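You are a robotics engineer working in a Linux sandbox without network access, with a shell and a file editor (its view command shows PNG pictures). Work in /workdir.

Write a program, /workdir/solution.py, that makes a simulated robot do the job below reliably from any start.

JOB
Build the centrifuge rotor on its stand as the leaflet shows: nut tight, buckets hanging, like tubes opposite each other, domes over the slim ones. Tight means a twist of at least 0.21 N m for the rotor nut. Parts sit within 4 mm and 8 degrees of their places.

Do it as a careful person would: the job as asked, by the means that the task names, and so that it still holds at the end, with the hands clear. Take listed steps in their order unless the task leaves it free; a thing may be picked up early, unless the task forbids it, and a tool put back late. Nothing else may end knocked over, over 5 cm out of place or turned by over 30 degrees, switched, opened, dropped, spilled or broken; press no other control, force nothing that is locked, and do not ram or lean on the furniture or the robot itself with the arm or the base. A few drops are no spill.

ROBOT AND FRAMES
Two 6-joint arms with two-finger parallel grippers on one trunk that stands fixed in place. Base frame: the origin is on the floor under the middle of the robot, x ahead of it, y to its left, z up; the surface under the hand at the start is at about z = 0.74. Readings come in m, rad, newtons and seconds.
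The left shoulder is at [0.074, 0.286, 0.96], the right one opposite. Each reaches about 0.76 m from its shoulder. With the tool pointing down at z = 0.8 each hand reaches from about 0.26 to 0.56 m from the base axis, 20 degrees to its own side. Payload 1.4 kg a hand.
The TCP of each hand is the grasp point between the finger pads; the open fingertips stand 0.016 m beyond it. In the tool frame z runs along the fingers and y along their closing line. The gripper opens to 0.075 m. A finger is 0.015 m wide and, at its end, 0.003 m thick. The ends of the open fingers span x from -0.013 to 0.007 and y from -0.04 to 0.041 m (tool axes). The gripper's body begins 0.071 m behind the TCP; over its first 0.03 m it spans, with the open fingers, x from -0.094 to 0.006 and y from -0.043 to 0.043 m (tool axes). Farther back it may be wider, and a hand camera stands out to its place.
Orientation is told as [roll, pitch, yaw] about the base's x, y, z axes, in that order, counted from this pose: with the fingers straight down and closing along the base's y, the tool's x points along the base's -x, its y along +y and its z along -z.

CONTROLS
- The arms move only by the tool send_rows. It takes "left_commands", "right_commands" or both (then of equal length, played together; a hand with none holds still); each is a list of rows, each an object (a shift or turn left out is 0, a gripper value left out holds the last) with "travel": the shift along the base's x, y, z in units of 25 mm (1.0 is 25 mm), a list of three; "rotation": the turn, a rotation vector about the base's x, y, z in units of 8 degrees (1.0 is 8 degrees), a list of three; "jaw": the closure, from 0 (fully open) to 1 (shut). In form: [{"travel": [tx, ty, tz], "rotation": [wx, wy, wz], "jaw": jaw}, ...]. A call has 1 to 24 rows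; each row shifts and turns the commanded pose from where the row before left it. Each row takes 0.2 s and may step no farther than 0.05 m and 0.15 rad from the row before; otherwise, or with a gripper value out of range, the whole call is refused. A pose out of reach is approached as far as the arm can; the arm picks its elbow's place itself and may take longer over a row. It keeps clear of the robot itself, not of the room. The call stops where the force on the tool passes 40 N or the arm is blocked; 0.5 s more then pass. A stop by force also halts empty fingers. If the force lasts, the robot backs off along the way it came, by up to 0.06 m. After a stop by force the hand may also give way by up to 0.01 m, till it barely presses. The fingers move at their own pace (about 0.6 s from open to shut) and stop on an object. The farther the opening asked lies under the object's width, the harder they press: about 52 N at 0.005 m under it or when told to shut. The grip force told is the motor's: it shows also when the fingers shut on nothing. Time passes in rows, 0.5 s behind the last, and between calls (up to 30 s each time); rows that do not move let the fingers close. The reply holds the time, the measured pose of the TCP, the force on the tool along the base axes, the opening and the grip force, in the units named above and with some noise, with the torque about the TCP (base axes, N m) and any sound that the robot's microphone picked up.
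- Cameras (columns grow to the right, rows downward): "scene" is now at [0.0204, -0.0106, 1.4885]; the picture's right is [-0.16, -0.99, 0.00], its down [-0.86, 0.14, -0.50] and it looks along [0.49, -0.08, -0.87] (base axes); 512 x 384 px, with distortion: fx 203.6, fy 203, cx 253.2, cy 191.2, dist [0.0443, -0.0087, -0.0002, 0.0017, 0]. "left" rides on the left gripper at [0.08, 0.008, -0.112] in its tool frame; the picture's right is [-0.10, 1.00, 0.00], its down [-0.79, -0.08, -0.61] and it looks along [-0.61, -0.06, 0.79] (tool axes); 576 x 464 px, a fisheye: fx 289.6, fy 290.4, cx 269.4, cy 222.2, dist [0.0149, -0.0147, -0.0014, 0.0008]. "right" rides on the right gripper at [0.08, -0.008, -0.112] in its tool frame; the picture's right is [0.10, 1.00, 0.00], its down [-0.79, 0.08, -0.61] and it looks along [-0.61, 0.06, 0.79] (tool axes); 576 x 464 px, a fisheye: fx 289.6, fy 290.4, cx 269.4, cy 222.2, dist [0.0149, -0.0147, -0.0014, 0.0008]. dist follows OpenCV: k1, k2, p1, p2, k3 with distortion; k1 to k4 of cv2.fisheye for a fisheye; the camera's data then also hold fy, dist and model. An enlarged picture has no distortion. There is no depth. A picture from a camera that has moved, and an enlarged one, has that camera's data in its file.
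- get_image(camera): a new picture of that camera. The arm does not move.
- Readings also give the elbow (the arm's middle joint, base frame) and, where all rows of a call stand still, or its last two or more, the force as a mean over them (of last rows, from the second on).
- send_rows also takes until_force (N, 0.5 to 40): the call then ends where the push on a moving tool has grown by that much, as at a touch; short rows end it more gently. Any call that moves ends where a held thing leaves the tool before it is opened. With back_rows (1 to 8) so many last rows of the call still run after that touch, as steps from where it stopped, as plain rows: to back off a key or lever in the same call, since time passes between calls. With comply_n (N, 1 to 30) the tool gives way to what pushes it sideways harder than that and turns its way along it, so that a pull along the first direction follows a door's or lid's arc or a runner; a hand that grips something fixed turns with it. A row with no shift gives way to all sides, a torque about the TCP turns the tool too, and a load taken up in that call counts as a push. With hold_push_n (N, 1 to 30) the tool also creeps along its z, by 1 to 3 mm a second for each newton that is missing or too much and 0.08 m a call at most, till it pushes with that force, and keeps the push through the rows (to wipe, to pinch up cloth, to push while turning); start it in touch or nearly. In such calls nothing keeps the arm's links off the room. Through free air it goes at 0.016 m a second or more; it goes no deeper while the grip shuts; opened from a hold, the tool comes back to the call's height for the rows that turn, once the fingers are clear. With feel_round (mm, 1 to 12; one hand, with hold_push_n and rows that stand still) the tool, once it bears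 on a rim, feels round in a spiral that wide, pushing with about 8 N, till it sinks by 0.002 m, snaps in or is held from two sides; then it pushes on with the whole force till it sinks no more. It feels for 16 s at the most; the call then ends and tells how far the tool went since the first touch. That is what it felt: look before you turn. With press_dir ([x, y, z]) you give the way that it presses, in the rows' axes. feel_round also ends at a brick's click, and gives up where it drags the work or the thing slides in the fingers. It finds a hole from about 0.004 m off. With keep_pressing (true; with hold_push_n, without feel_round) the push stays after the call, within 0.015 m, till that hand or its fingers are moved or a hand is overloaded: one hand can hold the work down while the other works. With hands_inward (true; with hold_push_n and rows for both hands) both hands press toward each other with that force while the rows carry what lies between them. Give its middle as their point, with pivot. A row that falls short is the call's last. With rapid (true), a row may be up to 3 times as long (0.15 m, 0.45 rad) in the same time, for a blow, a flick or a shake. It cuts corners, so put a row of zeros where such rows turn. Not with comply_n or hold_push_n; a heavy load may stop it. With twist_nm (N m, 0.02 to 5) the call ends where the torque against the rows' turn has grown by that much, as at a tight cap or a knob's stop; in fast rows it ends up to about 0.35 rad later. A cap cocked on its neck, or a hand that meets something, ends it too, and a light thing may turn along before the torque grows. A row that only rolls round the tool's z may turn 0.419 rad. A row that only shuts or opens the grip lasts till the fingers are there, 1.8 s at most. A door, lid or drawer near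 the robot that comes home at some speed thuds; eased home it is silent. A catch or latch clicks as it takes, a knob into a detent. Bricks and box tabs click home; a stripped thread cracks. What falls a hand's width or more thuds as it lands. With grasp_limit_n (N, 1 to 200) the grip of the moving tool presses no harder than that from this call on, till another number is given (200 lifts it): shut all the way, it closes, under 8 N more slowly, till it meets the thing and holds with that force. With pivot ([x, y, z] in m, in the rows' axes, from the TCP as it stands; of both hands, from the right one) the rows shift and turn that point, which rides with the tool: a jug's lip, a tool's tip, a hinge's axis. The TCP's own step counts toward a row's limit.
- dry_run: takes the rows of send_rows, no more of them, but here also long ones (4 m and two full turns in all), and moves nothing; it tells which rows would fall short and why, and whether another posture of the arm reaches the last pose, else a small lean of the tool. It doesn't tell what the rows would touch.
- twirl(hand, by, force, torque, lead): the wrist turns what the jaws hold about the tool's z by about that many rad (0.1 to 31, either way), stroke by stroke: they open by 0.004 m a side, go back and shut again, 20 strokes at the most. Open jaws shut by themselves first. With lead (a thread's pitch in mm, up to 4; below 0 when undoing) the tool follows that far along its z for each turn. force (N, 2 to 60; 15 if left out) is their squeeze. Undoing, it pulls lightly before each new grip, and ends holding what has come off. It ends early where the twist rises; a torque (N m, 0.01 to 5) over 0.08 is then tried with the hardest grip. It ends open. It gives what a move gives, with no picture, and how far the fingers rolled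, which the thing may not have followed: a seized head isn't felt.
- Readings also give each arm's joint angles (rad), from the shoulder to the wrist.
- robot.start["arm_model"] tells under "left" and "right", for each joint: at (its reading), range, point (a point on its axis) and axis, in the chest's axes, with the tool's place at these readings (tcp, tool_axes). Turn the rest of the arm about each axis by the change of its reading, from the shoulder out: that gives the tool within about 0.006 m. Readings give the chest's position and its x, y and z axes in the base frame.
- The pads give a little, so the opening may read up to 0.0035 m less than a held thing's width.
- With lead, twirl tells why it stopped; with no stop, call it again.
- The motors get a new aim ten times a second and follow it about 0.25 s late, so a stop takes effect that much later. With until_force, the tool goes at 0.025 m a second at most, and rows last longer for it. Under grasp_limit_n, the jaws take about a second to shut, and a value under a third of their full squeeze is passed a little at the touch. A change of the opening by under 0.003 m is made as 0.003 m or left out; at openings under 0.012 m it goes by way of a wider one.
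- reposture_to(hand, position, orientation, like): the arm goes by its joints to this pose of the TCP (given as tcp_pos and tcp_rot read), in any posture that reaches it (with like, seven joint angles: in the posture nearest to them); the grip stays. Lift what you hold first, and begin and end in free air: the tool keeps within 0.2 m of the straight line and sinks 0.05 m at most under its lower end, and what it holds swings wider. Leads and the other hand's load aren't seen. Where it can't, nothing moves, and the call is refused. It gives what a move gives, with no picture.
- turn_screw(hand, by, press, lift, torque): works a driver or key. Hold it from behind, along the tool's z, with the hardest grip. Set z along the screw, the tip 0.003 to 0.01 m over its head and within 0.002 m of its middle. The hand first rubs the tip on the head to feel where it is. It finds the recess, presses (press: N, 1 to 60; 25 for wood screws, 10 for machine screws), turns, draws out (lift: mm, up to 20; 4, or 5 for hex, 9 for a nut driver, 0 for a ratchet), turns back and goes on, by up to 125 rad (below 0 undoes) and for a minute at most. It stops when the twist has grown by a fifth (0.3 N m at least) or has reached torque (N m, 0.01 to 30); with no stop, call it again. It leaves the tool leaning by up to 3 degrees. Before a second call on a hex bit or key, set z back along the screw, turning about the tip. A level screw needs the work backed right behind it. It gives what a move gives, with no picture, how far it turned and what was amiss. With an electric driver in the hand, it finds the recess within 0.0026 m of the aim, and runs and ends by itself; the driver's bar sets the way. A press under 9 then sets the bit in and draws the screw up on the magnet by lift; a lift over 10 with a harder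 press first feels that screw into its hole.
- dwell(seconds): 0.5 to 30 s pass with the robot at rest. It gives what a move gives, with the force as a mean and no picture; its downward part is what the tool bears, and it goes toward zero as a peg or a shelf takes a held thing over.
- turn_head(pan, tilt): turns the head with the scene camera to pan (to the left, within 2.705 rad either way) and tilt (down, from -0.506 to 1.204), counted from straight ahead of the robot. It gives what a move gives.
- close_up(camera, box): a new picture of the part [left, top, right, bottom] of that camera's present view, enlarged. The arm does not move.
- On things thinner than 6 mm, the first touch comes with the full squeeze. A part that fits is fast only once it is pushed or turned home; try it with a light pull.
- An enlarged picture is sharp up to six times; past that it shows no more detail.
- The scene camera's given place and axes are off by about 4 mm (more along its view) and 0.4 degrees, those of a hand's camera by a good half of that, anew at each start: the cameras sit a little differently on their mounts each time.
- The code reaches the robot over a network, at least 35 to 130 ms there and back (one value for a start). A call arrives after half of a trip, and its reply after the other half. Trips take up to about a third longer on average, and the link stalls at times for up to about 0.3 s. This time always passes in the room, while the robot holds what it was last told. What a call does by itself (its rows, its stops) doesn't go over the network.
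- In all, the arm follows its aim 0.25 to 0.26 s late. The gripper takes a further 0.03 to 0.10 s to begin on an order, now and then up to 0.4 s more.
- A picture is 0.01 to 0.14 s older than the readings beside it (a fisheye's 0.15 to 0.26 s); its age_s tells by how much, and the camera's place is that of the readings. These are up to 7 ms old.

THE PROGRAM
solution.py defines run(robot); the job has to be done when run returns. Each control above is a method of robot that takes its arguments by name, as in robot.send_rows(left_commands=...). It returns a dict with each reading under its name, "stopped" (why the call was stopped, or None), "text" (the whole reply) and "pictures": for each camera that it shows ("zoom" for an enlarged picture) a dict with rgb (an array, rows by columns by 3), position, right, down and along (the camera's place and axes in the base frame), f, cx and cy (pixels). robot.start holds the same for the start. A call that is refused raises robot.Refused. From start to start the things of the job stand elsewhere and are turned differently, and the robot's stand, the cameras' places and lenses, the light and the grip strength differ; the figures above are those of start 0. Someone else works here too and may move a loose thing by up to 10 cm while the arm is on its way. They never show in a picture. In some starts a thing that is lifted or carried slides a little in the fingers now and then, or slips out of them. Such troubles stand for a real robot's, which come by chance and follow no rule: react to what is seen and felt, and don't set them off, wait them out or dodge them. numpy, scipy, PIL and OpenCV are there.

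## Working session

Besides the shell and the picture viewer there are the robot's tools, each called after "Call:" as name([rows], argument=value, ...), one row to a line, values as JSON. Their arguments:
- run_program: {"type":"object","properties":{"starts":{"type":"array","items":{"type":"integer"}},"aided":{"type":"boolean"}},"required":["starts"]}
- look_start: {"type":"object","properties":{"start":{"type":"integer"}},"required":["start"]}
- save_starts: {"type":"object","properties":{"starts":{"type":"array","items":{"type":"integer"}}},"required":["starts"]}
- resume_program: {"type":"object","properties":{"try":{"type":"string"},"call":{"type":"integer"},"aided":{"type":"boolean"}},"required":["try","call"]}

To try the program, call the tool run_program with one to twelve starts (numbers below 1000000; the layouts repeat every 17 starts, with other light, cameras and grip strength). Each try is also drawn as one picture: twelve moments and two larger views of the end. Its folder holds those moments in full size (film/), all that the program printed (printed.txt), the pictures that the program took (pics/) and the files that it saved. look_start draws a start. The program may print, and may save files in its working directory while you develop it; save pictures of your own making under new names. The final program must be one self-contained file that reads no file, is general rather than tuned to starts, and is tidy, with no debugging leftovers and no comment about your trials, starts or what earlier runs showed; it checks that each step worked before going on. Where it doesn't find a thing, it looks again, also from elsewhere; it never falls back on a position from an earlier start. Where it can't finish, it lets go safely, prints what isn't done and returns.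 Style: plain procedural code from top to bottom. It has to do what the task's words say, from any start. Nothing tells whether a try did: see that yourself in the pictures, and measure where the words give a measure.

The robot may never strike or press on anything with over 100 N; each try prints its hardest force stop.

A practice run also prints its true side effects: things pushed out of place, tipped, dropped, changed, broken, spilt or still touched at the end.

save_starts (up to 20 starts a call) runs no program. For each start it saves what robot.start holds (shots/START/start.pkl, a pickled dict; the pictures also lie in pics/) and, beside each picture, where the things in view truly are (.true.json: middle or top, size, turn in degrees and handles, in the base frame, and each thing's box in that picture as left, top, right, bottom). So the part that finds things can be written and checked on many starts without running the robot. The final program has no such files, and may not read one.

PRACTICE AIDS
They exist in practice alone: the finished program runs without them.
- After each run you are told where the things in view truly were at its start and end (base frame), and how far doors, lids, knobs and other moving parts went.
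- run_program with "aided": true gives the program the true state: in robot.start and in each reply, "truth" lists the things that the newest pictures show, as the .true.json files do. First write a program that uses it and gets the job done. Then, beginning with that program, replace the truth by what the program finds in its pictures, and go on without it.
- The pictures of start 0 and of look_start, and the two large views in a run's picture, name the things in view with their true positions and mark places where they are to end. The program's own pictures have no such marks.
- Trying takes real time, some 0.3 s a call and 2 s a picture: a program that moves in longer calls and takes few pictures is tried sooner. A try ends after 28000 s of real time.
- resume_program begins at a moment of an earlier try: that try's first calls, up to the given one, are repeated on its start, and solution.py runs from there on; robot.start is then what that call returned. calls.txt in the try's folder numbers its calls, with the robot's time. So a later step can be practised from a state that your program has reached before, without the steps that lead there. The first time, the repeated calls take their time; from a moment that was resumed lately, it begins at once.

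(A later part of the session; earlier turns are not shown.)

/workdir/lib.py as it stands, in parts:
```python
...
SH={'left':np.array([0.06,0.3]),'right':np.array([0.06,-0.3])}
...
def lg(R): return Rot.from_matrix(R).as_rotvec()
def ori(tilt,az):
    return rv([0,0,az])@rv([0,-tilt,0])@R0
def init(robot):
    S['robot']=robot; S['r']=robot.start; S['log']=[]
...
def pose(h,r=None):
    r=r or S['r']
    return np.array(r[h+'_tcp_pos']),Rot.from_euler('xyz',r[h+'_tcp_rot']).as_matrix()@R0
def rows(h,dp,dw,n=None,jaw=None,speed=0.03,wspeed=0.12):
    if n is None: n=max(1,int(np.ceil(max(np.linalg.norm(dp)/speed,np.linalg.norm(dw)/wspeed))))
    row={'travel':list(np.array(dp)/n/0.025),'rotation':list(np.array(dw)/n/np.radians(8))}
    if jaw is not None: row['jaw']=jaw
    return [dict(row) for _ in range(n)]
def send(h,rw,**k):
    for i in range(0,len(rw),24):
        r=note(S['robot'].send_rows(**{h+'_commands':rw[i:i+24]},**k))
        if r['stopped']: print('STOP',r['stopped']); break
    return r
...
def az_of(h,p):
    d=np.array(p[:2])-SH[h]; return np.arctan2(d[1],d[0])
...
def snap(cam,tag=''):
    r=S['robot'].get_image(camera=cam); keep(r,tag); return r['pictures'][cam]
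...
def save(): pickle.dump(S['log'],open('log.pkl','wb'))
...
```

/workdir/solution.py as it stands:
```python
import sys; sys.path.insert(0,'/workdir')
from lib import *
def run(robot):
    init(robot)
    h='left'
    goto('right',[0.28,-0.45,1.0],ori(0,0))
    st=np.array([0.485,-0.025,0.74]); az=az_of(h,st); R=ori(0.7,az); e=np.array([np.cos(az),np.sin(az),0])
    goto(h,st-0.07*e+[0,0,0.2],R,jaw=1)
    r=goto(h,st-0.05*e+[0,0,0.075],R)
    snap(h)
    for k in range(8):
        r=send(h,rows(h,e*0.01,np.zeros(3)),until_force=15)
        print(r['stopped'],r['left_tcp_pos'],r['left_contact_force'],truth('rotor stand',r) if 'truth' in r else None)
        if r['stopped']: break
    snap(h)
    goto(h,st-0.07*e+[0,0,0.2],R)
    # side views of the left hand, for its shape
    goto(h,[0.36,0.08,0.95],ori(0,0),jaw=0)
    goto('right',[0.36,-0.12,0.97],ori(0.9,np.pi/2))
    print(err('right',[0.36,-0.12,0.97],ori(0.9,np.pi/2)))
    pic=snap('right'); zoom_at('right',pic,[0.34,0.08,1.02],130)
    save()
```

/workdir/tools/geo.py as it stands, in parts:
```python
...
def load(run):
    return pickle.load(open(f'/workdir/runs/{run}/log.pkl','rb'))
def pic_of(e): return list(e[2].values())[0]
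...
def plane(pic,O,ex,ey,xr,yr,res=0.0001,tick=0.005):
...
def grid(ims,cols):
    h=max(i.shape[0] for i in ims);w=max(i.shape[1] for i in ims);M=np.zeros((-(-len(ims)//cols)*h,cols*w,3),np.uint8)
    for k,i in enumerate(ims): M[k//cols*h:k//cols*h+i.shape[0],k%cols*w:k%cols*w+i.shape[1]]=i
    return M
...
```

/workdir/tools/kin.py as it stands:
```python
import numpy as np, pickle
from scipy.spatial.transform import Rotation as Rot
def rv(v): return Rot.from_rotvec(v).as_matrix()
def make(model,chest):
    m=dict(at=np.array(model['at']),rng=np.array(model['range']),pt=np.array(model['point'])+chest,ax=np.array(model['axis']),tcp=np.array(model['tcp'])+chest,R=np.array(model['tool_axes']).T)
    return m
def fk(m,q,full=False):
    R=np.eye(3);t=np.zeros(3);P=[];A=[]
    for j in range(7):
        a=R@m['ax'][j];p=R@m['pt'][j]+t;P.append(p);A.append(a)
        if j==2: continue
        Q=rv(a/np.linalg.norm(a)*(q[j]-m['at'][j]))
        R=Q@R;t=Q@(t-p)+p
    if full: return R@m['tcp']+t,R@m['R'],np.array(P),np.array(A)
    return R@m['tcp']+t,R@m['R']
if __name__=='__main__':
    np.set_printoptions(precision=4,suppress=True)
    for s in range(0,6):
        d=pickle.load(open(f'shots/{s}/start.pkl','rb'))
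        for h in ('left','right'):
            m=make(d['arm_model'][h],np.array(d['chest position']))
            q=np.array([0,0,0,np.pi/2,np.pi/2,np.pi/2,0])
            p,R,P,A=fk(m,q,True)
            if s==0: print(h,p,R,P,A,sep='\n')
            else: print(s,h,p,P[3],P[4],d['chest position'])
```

```bash
cd /workdir; ls -l --time-style=full-iso runs/006_start0/solution.py runs/006_start0/printed.txt runs/006_start0/film.png | cut -c30-; cat > tools/r1.py <<'E'
import json,numpy as np
def need(r,z):
    for t in range(0,80):
        th=np.radians(t);dr=-0.2403*np.sin(th)+0.044*np.cos(th);dz=0.2403*np.cos(th)+0.044*np.sin(th)
        if np.hypot(r+dr-0.02,z+dz-0.96)<0.505: return t
for s in range(17):
    T=json.load(open(f'shots/{s}/pics/000_left.true.json'))['things']+json.load(open(f'shots/{s}/pics/000_right.true.json'))['things']
    st=[t for t in T if t['name']=='rotor stand'][0];c=np.array(st['centre'][:2]);a=np.radians(st['yaw'])
    F=[c+0.075*np.array([np.cos(a+k*np.pi/2),np.sin(a+k*np.pi/2)]) for k in range(4)]
    L=np.array([.06,.3]);R=np.array([.06,-.3])
    bs={tuple(t['centre']) for t in T if t['name']=='rotor bucket'}
    print(s,'yoke',need(np.linalg.norm(c-L),0.905),'nut',need(np.linalg.norm(c-R),0.895),'bucket L',sorted(need(np.linalg.norm(f-L),0.935) for f in F),'pick',sorted(need(np.linalg.norm(np.array(b[:2])-L),0.93) for b in bs),'adapter R',sorted(need(np.linalg.norm(f-R),0.955) for f in F),'tube R',sorted(need(np.linalg.norm(f-R),0.988) for f in F))
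E
python3 tools/r1.py
```

```text
411 1970-01-01 00:00:00.000000000 +0000 runs/006_start0/film.png
860 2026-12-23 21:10:53.306319611 +0000 runs/006_start0/printed.txt
771 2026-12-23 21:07:54.953665542 +0000 runs/006_start0/solution.py
0 yoke 22 nut 14 bucket L [12, 15, 35, 38] pick [22, 31, 32, 39] adapter R [4, 16, 26, 36] tube R [9, 21, 30, 39]
1 yoke 28 nut 4 bucket L [19, 20, 42, 43] pick [17, 23, 27, 29] adapter R [0, 5, 18, 26] tube R [0, 9, 22, 30]
2 yoke 26 nut 5 bucket L [17, 19, 40, 42] pick [0, 19, 24, 27] adapter R [0, 6, 18, 27] tube R [0, 11, 23, 31]
3 yoke 23 nut 9 bucket L [9, 24, 29, 42] pick [14, 16, 29, 38] adapter R [0, 9, 24, 30] tube R [4, 13, 28, 34]
4 yoke 29 nut 4 bucket L [16, 28, 37, 48] pick [11, 25, 31, 39] adapter R [0, 1, 21, 25] tube R [1, 6, 25, 29]
5 yoke 24 nut 6 bucket L [11, 24, 32, 43] pick [15, 18, 22, 39] adapter R [0, 4, 22, 27] tube R [2, 8, 26, 30]
6 yoke 25 nut 17 bucket L [12, 26, 32, 44] pick [2, 19, 19, 33] adapter R [9, 15, 32, 37] tube R [13, 19, 36, 40]
7 yoke 31 nut 9 bucket L [22, 24, 45, 47] pick [5, 24, 33, 33] adapter R [0, 8, 25, 30] tube R [5, 13, 28, 34]
8 yoke 32 nut 11 bucket L [18, 32, 39, 51] pick [0, 20, 22, 31] adapter R [0, 15, 21, 33] tube R [4, 20, 25, 37]
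9 yoke 27 nut 13 bucket L [16, 23, 39, 44] pick [7, 22, 33, 33] adapter R [1, 18, 23, 35] tube R [6, 22, 27, 38]
10 yoke 24 nut 15 bucket L [14, 18, 37, 41] pick [0, 21, 23, 39] adapter R [5, 18, 26, 37] tube R [9, 22, 30, 40]
11 yoke 19 nut 12 bucket L [10, 12, 33, 35] pick [23, 25, 28, 28] adapter R [2, 13, 25, 33] tube R [7, 17, 29, 37]
12 yoke 28 nut 11 bucket L [18, 22, 41, 44] pick [13, 18, 20, 28] adapter R [0, 14, 23, 33] tube R [5, 18, 27, 36]
13 yoke 31 nut 14 bucket L [17, 33, 36, 50] pick [14, 22, 22, 23] adapter R [5, 13, 29, 34] tube R [10, 18, 32, 38]
14 yoke 25 nut 13 bucket L [15, 19, 38, 41] pick [1, 12, 26, 26] adapter R [2, 15, 25, 34] tube R [7, 20, 28, 38]
15 yoke 35 nut 11 bucket L [22, 32, 44, 53] pick [16, 23, 35, 42] adapter R [5, 5, 29, 29] tube R [10, 10, 33, 33]
16 yoke 22 nut 15 bucket L [12, 15, 36, 38] pick [20, 21, 24, 27] adapter R [5, 17, 27, 36] tube R [9, 21, 31, 40]
```

```bash
cd /workdir
cat > solution.py <<'E'
import sys; sys.path.insert(0,'/workdir')
from lib import *
import time
def run(robot):
    init(robot)
    rng=np.random.default_rng(int(abs(robot.start['left_tcp_pos'][1])*1e4))
    cmd={h:pose(h) for h in SH}; moves=[]
    def go(h,p,R):
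        p=np.array(p,float);r=send(h,rows(h,p-cmd[h][0],lg(R@cmd[h][1].T),speed=0.04)); cmd[h]=(p,R)
        moves.append((h,p,R,pose(h),r[h+'_joint angles'],r['stopped']))
    go('left',[0.26,0.45,1.02],ori(0.1,0)); go('right',[0.26,-0.45,1.02],ori(0.1,0))
    for h,s in(('left',1),('right',-1)):
        for x,y,z,t,a in[(0.31,0.28,1.04,0.25,0),(0.40,0.27,1.04,0.6,0),(0.33,0.12,1.02,0.3,-0.5)]:
            go(h,[x,s*y,z],ori(t,s*a)); time.sleep(0.3); snap(h,'survey')
        for k in range(9):
            while 1:
                P=np.array([rng.uniform(0.36,0.58),s*rng.uniform(-0.08 if s>0 else 0.0,0.35),rng.uniform(0.915,0.97)])
                t=rng.uniform(0.3,0.85); da=rng.uniform(-0.8,0.8); r=np.linalg.norm(P[:2]-SH[h])
                dr=(-0.2403*np.sin(t)+0.044*np.cos(t))*np.cos(da);dz=0.2403*np.cos(t)+0.044*np.sin(t)
                if np.hypot(r+dr-0.02,P[2]+dz-0.96)<0.49: break
            R=ori(t,az_of(h,P)+da); go(h,P,R); time.sleep(0.3); snap(h,'work')
            if k%3==0:
                for j in range(3): go(h,P+rng.normal(0,0.008,3)+[0,0,0.005],R)
                time.sleep(0.3); snap(h,'work')
        go(h,[0.26,s*0.45,1.02],ori(0.1,0))
    save(); pickle.dump((moves,{k:v for k,v in robot.start.items()}),open('moves.pkl','wb'))
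E
```

```text
(no output)
```

Call:
run_program(starts=[2,9,15], aided=true)

```text
start 2: the program ran to its end; ended at 75 s after 76 calls; force stops 0; side effects: none; picture: runs/008_start2/film.png
truly, at the start (base frame, m): rotor stand middle [0.469, -0.076, 0.804], turned -82.0 degrees; rotor yoke middle [0.377, 0.189, 0.755], turned -96.0 degrees; rotor bucket middle [0.487, 0.355, 0.784], turned -101.0 degrees; blue tube adapter middle [0.545, -0.192, 0.787], turned -68.0 degrees; wide spin tube middle [0.576, -0.275, 0.803], turned -77.0 degrees; rotor bucket middle [0.594, 0.274, 0.784], turned -122.0 degrees; yellow tube adapter middle [0.478, -0.354, 0.787], turned -86.0 degrees; slim spin tube middle [0.589, -0.331, 0.803], turned -77.0 degrees; aerosol dome middle [0.312, -0.167, 0.77], turned -107.0 degrees; rotor bucket middle [0.562, 0.185, 0.784], turned -86.0 degrees; blue tube adapter middle [0.387, -0.461, 0.787], turned -68.0 degrees; wide spin tube middle [0.602, -0.388, 0.803], turned -77.0 degrees; rotor bucket middle [0.57, 0.1, 0.784], turned -111.0 degrees; yellow tube adapter middle [0.488, -0.283, 0.787], turned -83.0 degrees; slim spin tube middle [0.616, -0.444, 0.803], turned -77.0 degrees; aerosol dome middle [0.405, -0.293, 0.77], turned -96.0 degrees
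truly, at the end (base frame, m): rotor stand middle [0.469, -0.076, 0.804], turned -82.0 degrees; rotor yoke middle [0.377, 0.189, 0.755], turned -96.0 degrees; rotor bucket middle [0.487, 0.355, 0.784], turned -101.0 degrees; blue tube adapter middle [0.545, -0.192, 0.787], turned -68.0 degrees; wide spin tube middle [0.576, -0.275, 0.803], turned -77.0 degrees; rotor bucket middle [0.594, 0.274, 0.784], turned -122.0 degrees; yellow tube adapter middle [0.478, -0.354, 0.787], turned -86.0 degrees; slim spin tube middle [0.589, -0.331, 0.803], turned -77.0 degrees; aerosol dome middle [0.312, -0.167, 0.77], turned -107.0 degrees; rotor bucket middle [0.562, 0.185, 0.784], turned -86.0 degrees; blue tube adapter middle [0.387, -0.461, 0.787], turned -68.0 degrees; wide spin tube middle [0.602, -0.388, 0.803], turned -77.0 degrees; rotor bucket middle [0.57, 0.1, 0.784], turned -111.0 degrees; yellow tube adapter middle [0.488, -0.283, 0.787], turned -83.0 degrees; slim spin tube middle [0.616, -0.444, 0.803], turned -77.0 degrees; aerosol dome middle [0.405, -0.293, 0.77], turned -96.0 degrees

start 9: the program ran to its end; ended at 78 s after 76 calls; force stops 0; side effects: none; picture: runs/008_start9/film.png
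truly, at the start (base frame, m): rotor stand middle [0.495, -0.053, 0.804], turned -69.0 degrees; rotor yoke middle [0.403, 0.177, 0.755], turned -91.0 degrees; rotor bucket middle [0.52, 0.343, 0.784], turned -89.0 degrees; blue tube adapter middle [0.447, -0.188, 0.787], turned -81.0 degrees; wide spin tube middle [0.614, -0.246, 0.803], turned -103.0 degrees; rotor bucket middle [0.635, 0.28, 0.784], turned -118.0 degrees; yellow tube adapter middle [0.476, -0.362, 0.787], turned -74.0 degrees; slim spin tube middle [0.601, -0.302, 0.803], turned -103.0 degrees; aerosol dome middle [0.358, -0.133, 0.77], turned -97.0 degrees; rotor bucket middle [0.573, 0.189, 0.784], turned -100.0 degrees; blue tube adapter middle [0.405, -0.467, 0.787], turned -95.0 degrees; wide spin tube middle [0.588, -0.359, 0.803], turned -103.0 degrees; rotor bucket middle [0.601, 0.105, 0.784], turned -80.0 degrees; yellow tube adapter middle [0.469, -0.278, 0.787], turned -107.0 degrees; slim spin tube middle [0.574, -0.415, 0.803], turned -103.0 degrees; aerosol dome middle [0.366, -0.218, 0.77], turned -71.0 degrees
truly, at the end (base frame, m): rotor stand middle [0.495, -0.053, 0.804], turned -69.0 degrees; rotor yoke middle [0.403, 0.177, 0.755], turned -91.0 degrees; rotor bucket middle [0.52, 0.343, 0.784], turned -89.0 degrees; blue tube adapter middle [0.447, -0.188, 0.787], turned -81.0 degrees; wide spin tube middle [0.614, -0.246, 0.803], turned -103.0 degrees; rotor bucket middle [0.635, 0.28, 0.784], turned -118.0 degrees; yellow tube adapter middle [0.476, -0.362, 0.787], turned -74.0 degrees; slim spin tube middle [0.601, -0.302, 0.803], turned -103.0 degrees; aerosol dome middle [0.358, -0.133, 0.77], turned -97.0 degrees; rotor bucket middle [0.573, 0.189, 0.784],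 turned -100.0 degrees; blue tube adapter middle [0.405, -0.467, 0.787], turned -95.0 degrees; wide spin tube middle [0.588, -0.359, 0.803], turned -103.0 degrees; rotor bucket middle [0.601, 0.105, 0.784], turned -80.0 degrees; yellow tube adapter middle [0.469, -0.278, 0.787], turned -107.0 degrees; slim spin tube middle [0.574, -0.415, 0.803], turned -103.0 degrees; aerosol dome middle [0.366, -0.218, 0.77], turned -71.0 degrees

start 15: the program ran to its end; ended at 80 s after 76 calls; force stops 0; side effects: none; picture: runs/008_start15/film.png
truly, at the start (base frame, m): rotor stand middle [0.506, -0.093, 0.804], turned -110.0 degrees; rotor yoke middle [0.395, 0.176, 0.755], turned -85.0 degrees; rotor bucket middle [0.676, 0.278, 0.784], turned -59.0 degrees; blue tube adapter middle [0.337, -0.156, 0.787], turned -88.0 degrees; wide spin tube middle [0.553, -0.258, 0.803], turned -83.0 degrees; rotor bucket middle [0.556, 0.232, 0.784], turned -66.0 degrees; yellow tube adapter middle [0.474, -0.395, 0.787], turned -86.0 degrees; slim spin tube middle [0.56, -0.316, 0.803], turned -83.0 degrees; aerosol dome middle [0.309, -0.24, 0.77], turned -116.0 degrees; rotor bucket middle [0.56, 0.124, 0.784], turned -94.0 degrees; blue tube adapter middle [0.546, -0.501, 0.787], turned -87.0 degrees; wide spin tube middle [0.567, -0.373, 0.803], turned -83.0 degrees; rotor bucket middle [0.587, 0.041, 0.784], turned -109.0 degrees; yellow tube adapter middle [0.46, -0.323, 0.787], turned -108.0 degrees; slim spin tube middle [0.574, -0.431, 0.803], turned -83.0 degrees; aerosol dome middle [0.34, -0.349, 0.77], turned -81.0 degrees
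truly, at the end (base frame, m): rotor stand middle [0.506, -0.093, 0.804], turned -110.0 degrees; rotor yoke middle [0.395, 0.176, 0.755], turned -85.0 degrees; rotor bucket middle [0.676, 0.278, 0.784], turned -59.0 degrees; blue tube adapter middle [0.337, -0.156, 0.787], turned -88.0 degrees; wide spin tube middle [0.553, -0.258, 0.803], turned -83.0 degrees; rotor bucket middle [0.556, 0.232, 0.784], turned -66.0 degrees; yellow tube adapter middle [0.474, -0.395, 0.787], turned -86.0 degrees; slim spin tube middle [0.56, -0.316, 0.803], turned -83.0 degrees; aerosol dome middle [0.309, -0.24, 0.77], turned -116.0 degrees; rotor bucket middle [0.56, 0.124, 0.784], turned -94.0 degrees; blue tube adapter middle [0.546, -0.501, 0.787], turned -87.0 degrees; wide spin tube middle [0.567, -0.373, 0.803], turned -83.0 degrees; rotor bucket middle [0.587, 0.041, 0.784], turned -109.0 degrees; yellow tube adapter middle [0.46, -0.323, 0.787], turned -108.0 degrees; slim spin tube middle [0.574, -0.431, 0.803], turned -83.0 degrees; aerosol dome middle [0.34, -0.349, 0.77], turned -81.0 degrees
```

```bash
cd /workdir; ls -l --time-style=full-iso runs/*/solution.py runs/*/printed.txt | cut -c30- | tail -8
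```

```text
 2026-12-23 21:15:55.577610384 +0000 runs/007_start0/printed.txt
 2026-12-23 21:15:18.947289408 +0000 runs/007_start0/solution.py
 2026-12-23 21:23:20.860965933 +0000 runs/008_start15/printed.txt
 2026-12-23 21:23:20.342172274 +0000 runs/008_start15/solution.py
 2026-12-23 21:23:24.227246033 +0000 runs/008_start2/printed.txt
 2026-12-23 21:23:23.713794473 +0000 runs/008_start2/solution.py
 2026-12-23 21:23:23.003670006 +0000 runs/008_start9/printed.txt
 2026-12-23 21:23:22.518476085 +0000 runs/008_start9/solution.py
```

```bash
cd /workdir
python3 - <<'E'
import sys; sys.path.insert(0,'tools')
from geo import *
import kin
ims=[]
for s in(2,15):
    L=load(f'008_start{s}'); ims+=[cv2.resize(pic_of(e)['rgb'][:300,:,::-1],None,fx=0.9,fy=0.9) for e in L if e[0]=='survey']
cv2.imwrite('view/a.png',grid(ims,3))
for s in(2,9,15):
    moves,st=pickle.load(open(f'runs/008_start{s}/moves.pkl','rb'))
    for hand in('left','right'):
        m=kin.make(st['arm_model'][hand],np.array(st['chest position']));prev=None;X=[]
        for h,p,R,(pm,Rm),q,stop in moves:
            if h!=hand: continue
            q=np.array(q);_,_,P,A=kin.fk(m,q,True);J=np.vstack([np.cross(A,pm-P).T,A.T])[:,[0,1,3,4,5,6]]
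            lag=np.linalg.solve(J,np.r_[pm-p,lg(Rm@R.T)]);qc=q[[0,1,3,4,5,6]]-lag
            if prev is not None and abs(lag).max()<0.05: X.append((lag,qc-prev))
            prev=qc
        lag=np.array([x[0] for x in X]);dq=np.array([x[1] for x in X]);out=[]
        for j in range(6):
            A=np.c_[np.clip(dq[:,j]/0.01,-1,1),np.ones(len(dq))];c=np.linalg.lstsq(A,lag[:,j])[0];out.append('%5.1f %5.1f (%3.1f)'%(*(c*1000),np.std(lag[:,j]-A@c)*1000))
        print(s,hand,len(X),' | '.join(out))
E
```

```text
2 left 22  -3.5   2.0 (3.0) |  -4.2  -1.6 (5.3) |  -2.5   0.3 (7.4) |  -2.4   3.3 (4.2) |  -3.7  -0.4 (2.9) |  -2.2  -1.4 (3.0)
2 right 22  -3.3   0.8 (4.0) |  -3.5  -4.2 (6.5) |  -7.6   6.6 (7.4) |  -4.0  -3.4 (6.2) |  -4.5   0.1 (2.8) |  -3.5  -0.1 (3.4)
9 left 22  -3.0  -1.8 (4.4) |  -6.9   3.6 (6.0) |  -6.1   0.9 (9.9) |  -6.2   0.4 (6.9) |  -3.4   0.2 (2.7) |  -3.2  -2.9 (4.3)
9 right 22  -2.3   2.8 (3.5) |  -5.9  -0.6 (5.4) |  -3.5   7.6 (8.7) |  -4.1  -4.5 (6.9) |  -4.6   1.9 (3.1) |  -3.0   2.0 (4.3)
15 left 22  -4.1  -1.4 (3.7) |  -5.6  -0.6 (5.7) |  -3.4   1.5 (8.6) |  -4.8  -0.6 (7.2) |  -3.8   1.2 (2.7) |  -4.6  -0.3 (4.0)
15 right 22  -5.3  -0.0 (3.4) |  -5.3   1.9 (7.2) |  -2.0  -4.9 (10.8) |  -3.9   2.8 (9.2) |  -6.7   0.0 (3.6) |  -7.2   0.2 (4.3)
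```

View /workdir/view/a.png

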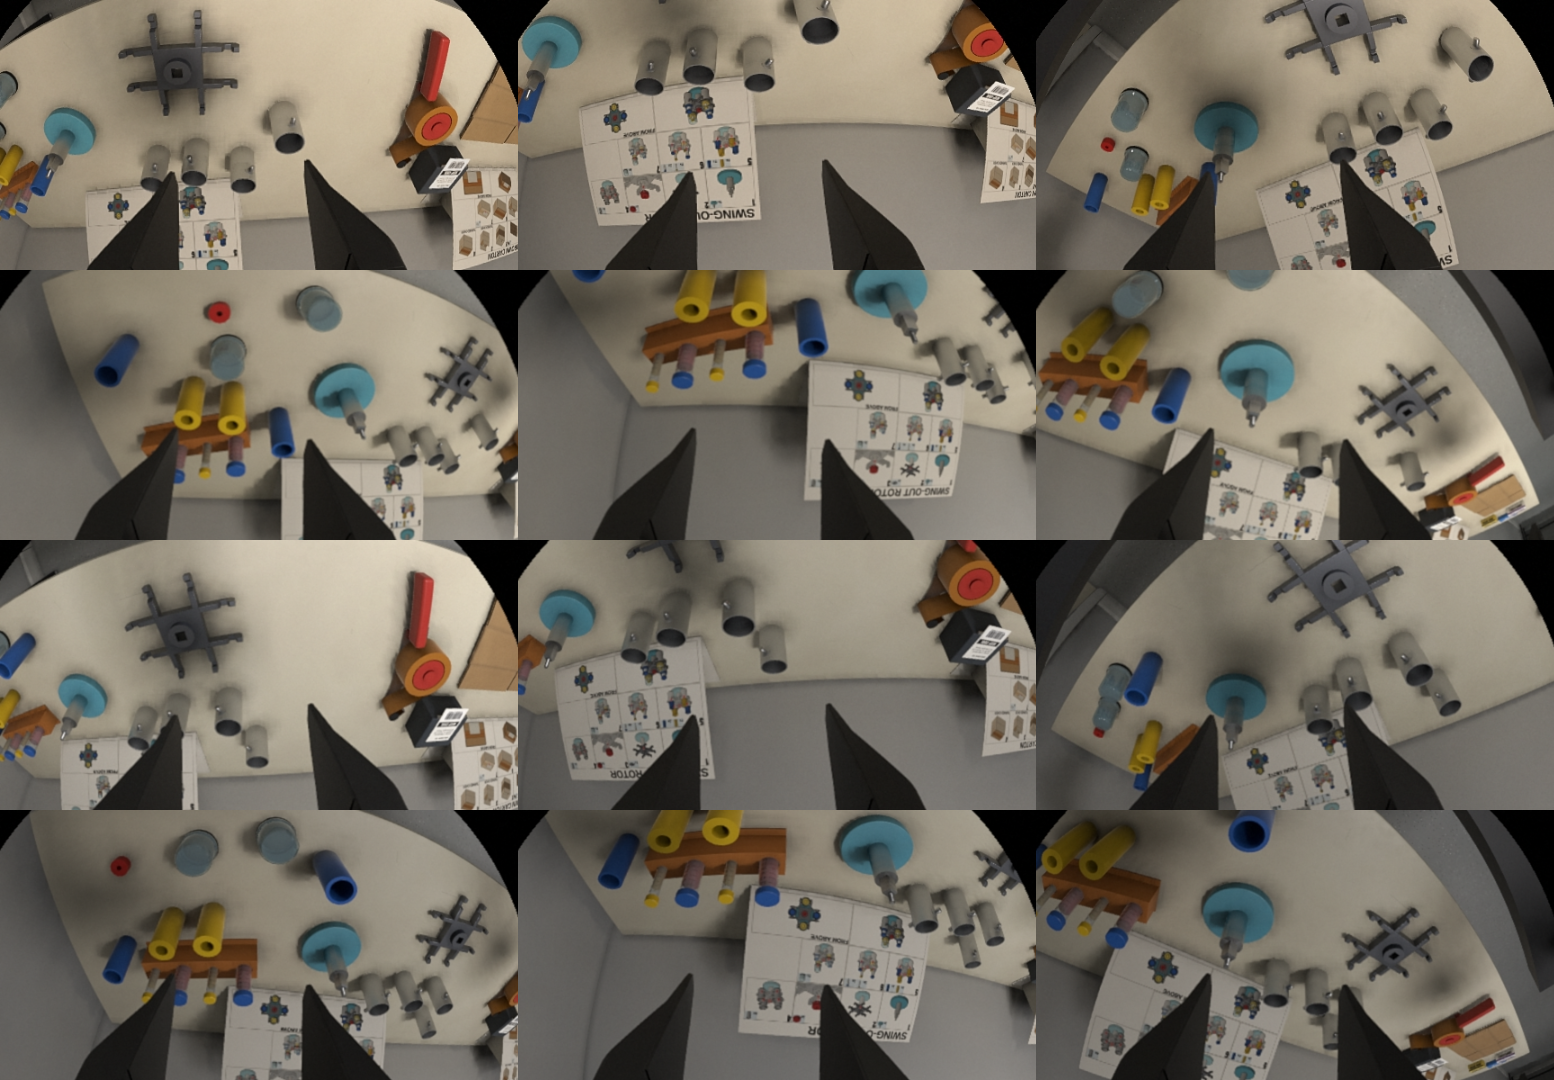

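```bash
cd /workdir; cat > tools/f1.py <<'E'
from geo import *
ims=[]
for h in('left','right'):
    acc={}
    for s in range(17):
        d=pickle.load(open(f'shots/{s}/start.pkl','rb'));pic=d['pictures'][h];p,R=pose(h,d)
        for sg in(1,-1):
            acc.setdefault((sg,0),[]).append(plane(pic,p+R[:,1]*sg*0.0375,R[:,0],R[:,2],(-0.05,0.015),(-0.05,0.025),res=0.0002,tick=0.01))
            acc.setdefault((sg,1),[]).append(plane(pic,p+R[:,0]*0.006,R[:,1]*sg,R[:,2],(0.025,0.075),(-0.05,0.025),res=0.0002,tick=0.01))
    ims.append(np.hstack([np.clip(np.mean(acc[k],0)*1.4,0,255).astype(np.uint8) for k in acc]))
cv2.imwrite('view/a.png',cv2.resize(np.vstack(ims),None,fx=1.3,fy=1.3))
E
python3 tools/f1.py
```

```text
(no output)
```

View /workdir/view/a.png

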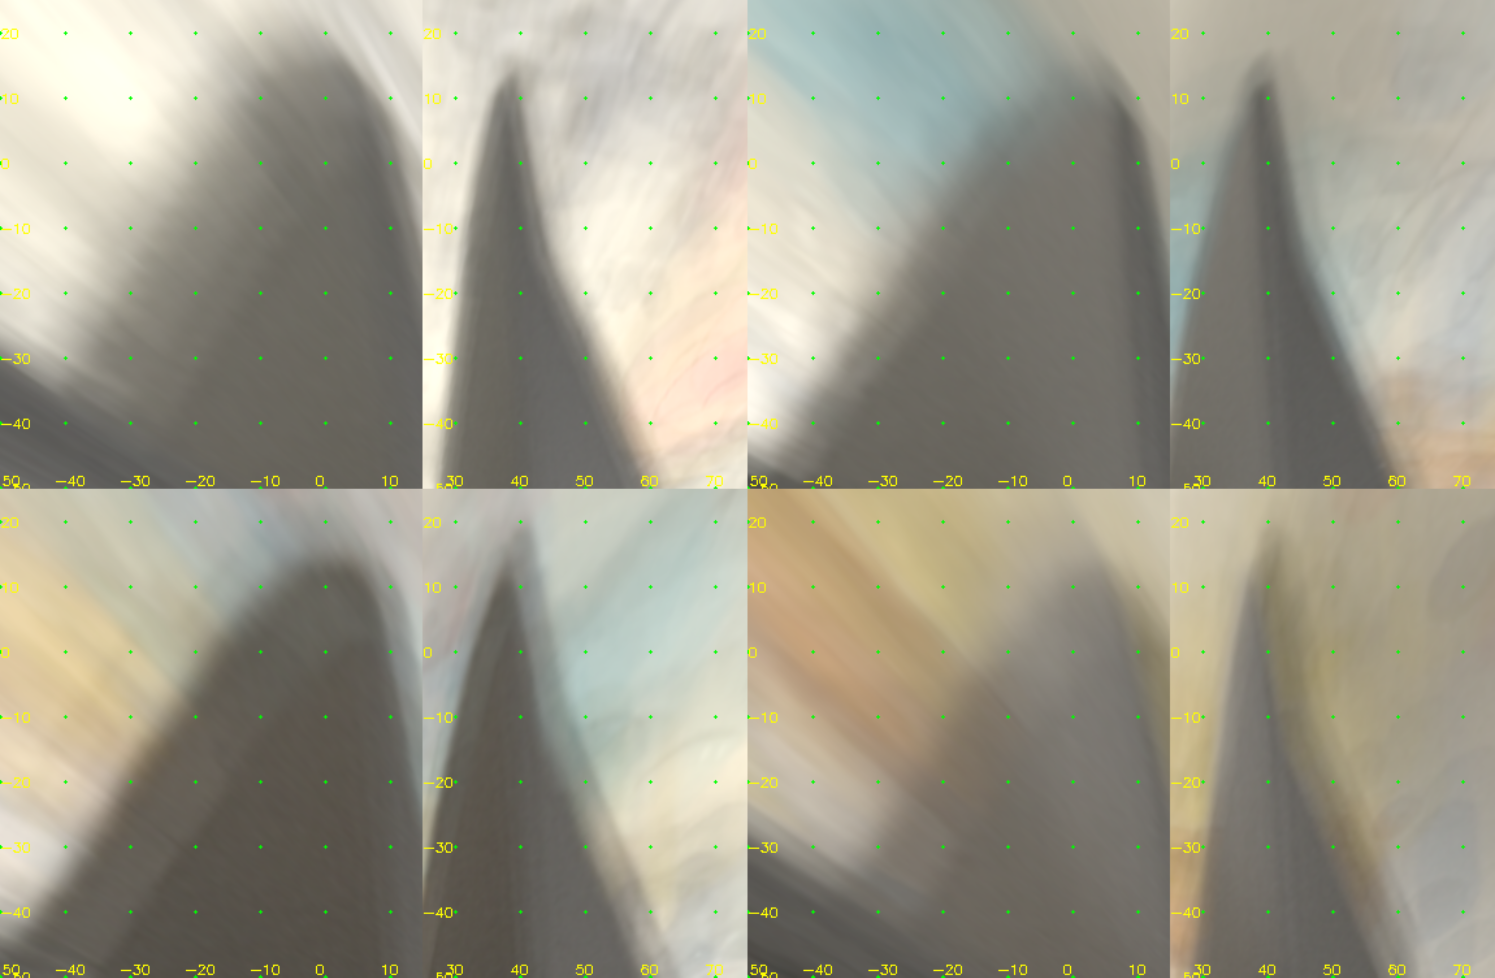

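```bash
cd /workdir && ls && cat lib.py && cat tools/kin.py
```

```text
__pycache__
lib.py
pics
runs
shots
solution.py
start0
tools
view
import numpy as np, cv2, pickle
from scipy.spatial.transform import Rotation as Rot
np.set_printoptions(precision=4,suppress=True,linewidth=160)
R0=np.diag([-1.,1,-1])
SH={'left':np.array([0.06,0.3]),'right':np.array([0.06,-0.3])}
S={}
def rv(v): return Rot.from_rotvec(np.asarray(v,float)).as_matrix()
def lg(R): return Rot.from_matrix(R).as_rotvec()
def ori(tilt,az):
    return rv([0,0,az])@rv([0,-tilt,0])@R0
def init(robot):
    S['robot']=robot; S['r']=robot.start; S['log']=[]
def note(r):
    if 'left_tcp_pos' in r: S['r']=r
    return r
def pose(h,r=None):
    r=r or S['r']
    return np.array(r[h+'_tcp_pos']),Rot.from_euler('xyz',r[h+'_tcp_rot']).as_matrix()@R0
def rows(h,dp,dw,n=None,jaw=None,speed=0.03,wspeed=0.12):
    if n is None: n=max(1,int(np.ceil(max(np.linalg.norm(dp)/speed,np.linalg.norm(dw)/wspeed))))
    row={'travel':list(np.array(dp)/n/0.025),'rotation':list(np.array(dw)/n/np.radians(8))}
    if jaw is not None: row['jaw']=jaw
    return [dict(row) for _ in range(n)]
def send(h,rw,**k):
    for i in range(0,len(rw),24):
        r=note(S['robot'].send_rows(**{h+'_commands':rw[i:i+24]},**k))
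        if r['stopped']: print('STOP',r['stopped']); break
    return r
def goto(h,p,R=None,jaw=None,speed=0.03,**k):
    p0,Q=pose(h)
    dw=np.zeros(3) if R is None else lg(R@Q.T)
    return send(h,rows(h,np.array(p)-p0,dw,jaw=jaw,speed=speed),**k)
def err(h,p,R):
    p0,Q=pose(h); return (p0-p)*1000,np.degrees(lg(Q@R.T))
def az_of(h,p):
    d=np.array(p[:2])-SH[h]; return np.arctan2(d[1],d[0])
def project(c,P):
    P=np.atleast_2d(P)-np.array(c['position'])
    X=np.stack([P@np.array(c['right']),P@np.array(c['down']),P@np.array(c['along'])],-1)
    fy=c.get('fy',c['f'])
    if c.get('model')=='fisheye':
        r=np.hypot(X[:,0],X[:,1]); th=np.arctan2(r,X[:,2]); k=c['dist']
        s=th*(1+k[0]*th**2+k[1]*th**4+k[2]*th**6+k[3]*th**8)/np.maximum(r,1e-9)
        x,y=X[:,0]*s,X[:,1]*s
    else:
        x,y=X[:,0]/X[:,2],X[:,1]/X[:,2]
        if 'dist' in c:
            k1,k2,p1,p2,k3=c['dist']; r2=x*x+y*y; s=1+k1*r2+k2*r2**2+k3*r2**3
            x,y=x*s+2*p1*x*y+p2*(r2+2*x*x),y*s+p1*(r2+2*y*y)+2*p2*x*y
    return np.stack([c['f']*x+c['cx'],fy*y+c['cy']],-1)
def keep(r,tag):
    S['log'].append((tag,{k:v for k,v in S['r'].items() if k not in('pictures','text')},r['pictures'],r.get('truth')))
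def snap(cam,tag=''):
    r=S['robot'].get_image(camera=cam); keep(r,tag); return r['pictures'][cam]
def zoom(cam,box,tag=''):
    r=S['robot'].close_up(camera=cam,box=[float(b) for b in box]); keep(r,tag); return r['pictures']['zoom']
def zoom_at(cam,pic,P,half,tag=''):
    u=project(pic,P)[0]; H,W=pic['rgb'].shape[:2]; hv=half*H/W
    u=[np.clip(u[0],half,W-half),np.clip(u[1],hv,H-hv)]
    return zoom(cam,[u[0]-half,u[1]-hv,u[0]+half,u[1]+hv],tag)
def save(): pickle.dump(S['log'],open('log.pkl','wb'))
def truth(name,r=None):
    t=(r or S['robot'].start)['truth']
    return [x for x in t if x['name']==name]
import numpy as np, pickle
from scipy.spatial.transform import Rotation as Rot
def rv(v): return Rot.from_rotvec(v).as_matrix()
def make(model,chest):
    m=dict(at=np.array(model['at']),rng=np.array(model['range']),pt=np.array(model['point'])+chest,ax=np.array(model['axis']),tcp=np.array(model['tcp'])+chest,R=np.array(model['tool_axes']).T)
    return m
def fk(m,q,full=False):
    R=np.eye(3);t=np.zeros(3);P=[];A=[]
    for j in range(7):
        a=R@m['ax'][j];p=R@m['pt'][j]+t;P.append(p);A.append(a)
        if j==2: continue
        Q=rv(a/np.linalg.norm(a)*(q[j]-m['at'][j]))
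        R=Q@R;t=Q@(t-p)+p
    if full: return R@m['tcp']+t,R@m['R'],np.array(P),np.array(A)
    return R@m['tcp']+t,R@m['R']
if __name__=='__main__':
    np.set_printoptions(precision=4,suppress=True)
    for s in range(0,6):
        d=pickle.load(open(f'shots/{s}/start.pkl','rb'))
        for h in ('left','right'):
            m=make(d['arm_model'][h],np.array(d['chest position']))
            q=np.array([0,0,0,np.pi/2,np.pi/2,np.pi/2,0])
            p,R,P,A=fk(m,q,True)
            if s==0: print(h,p,R,P,A,sep='\n')
            else: print(s,h,p,P[3],P[4],d['chest position'])
```

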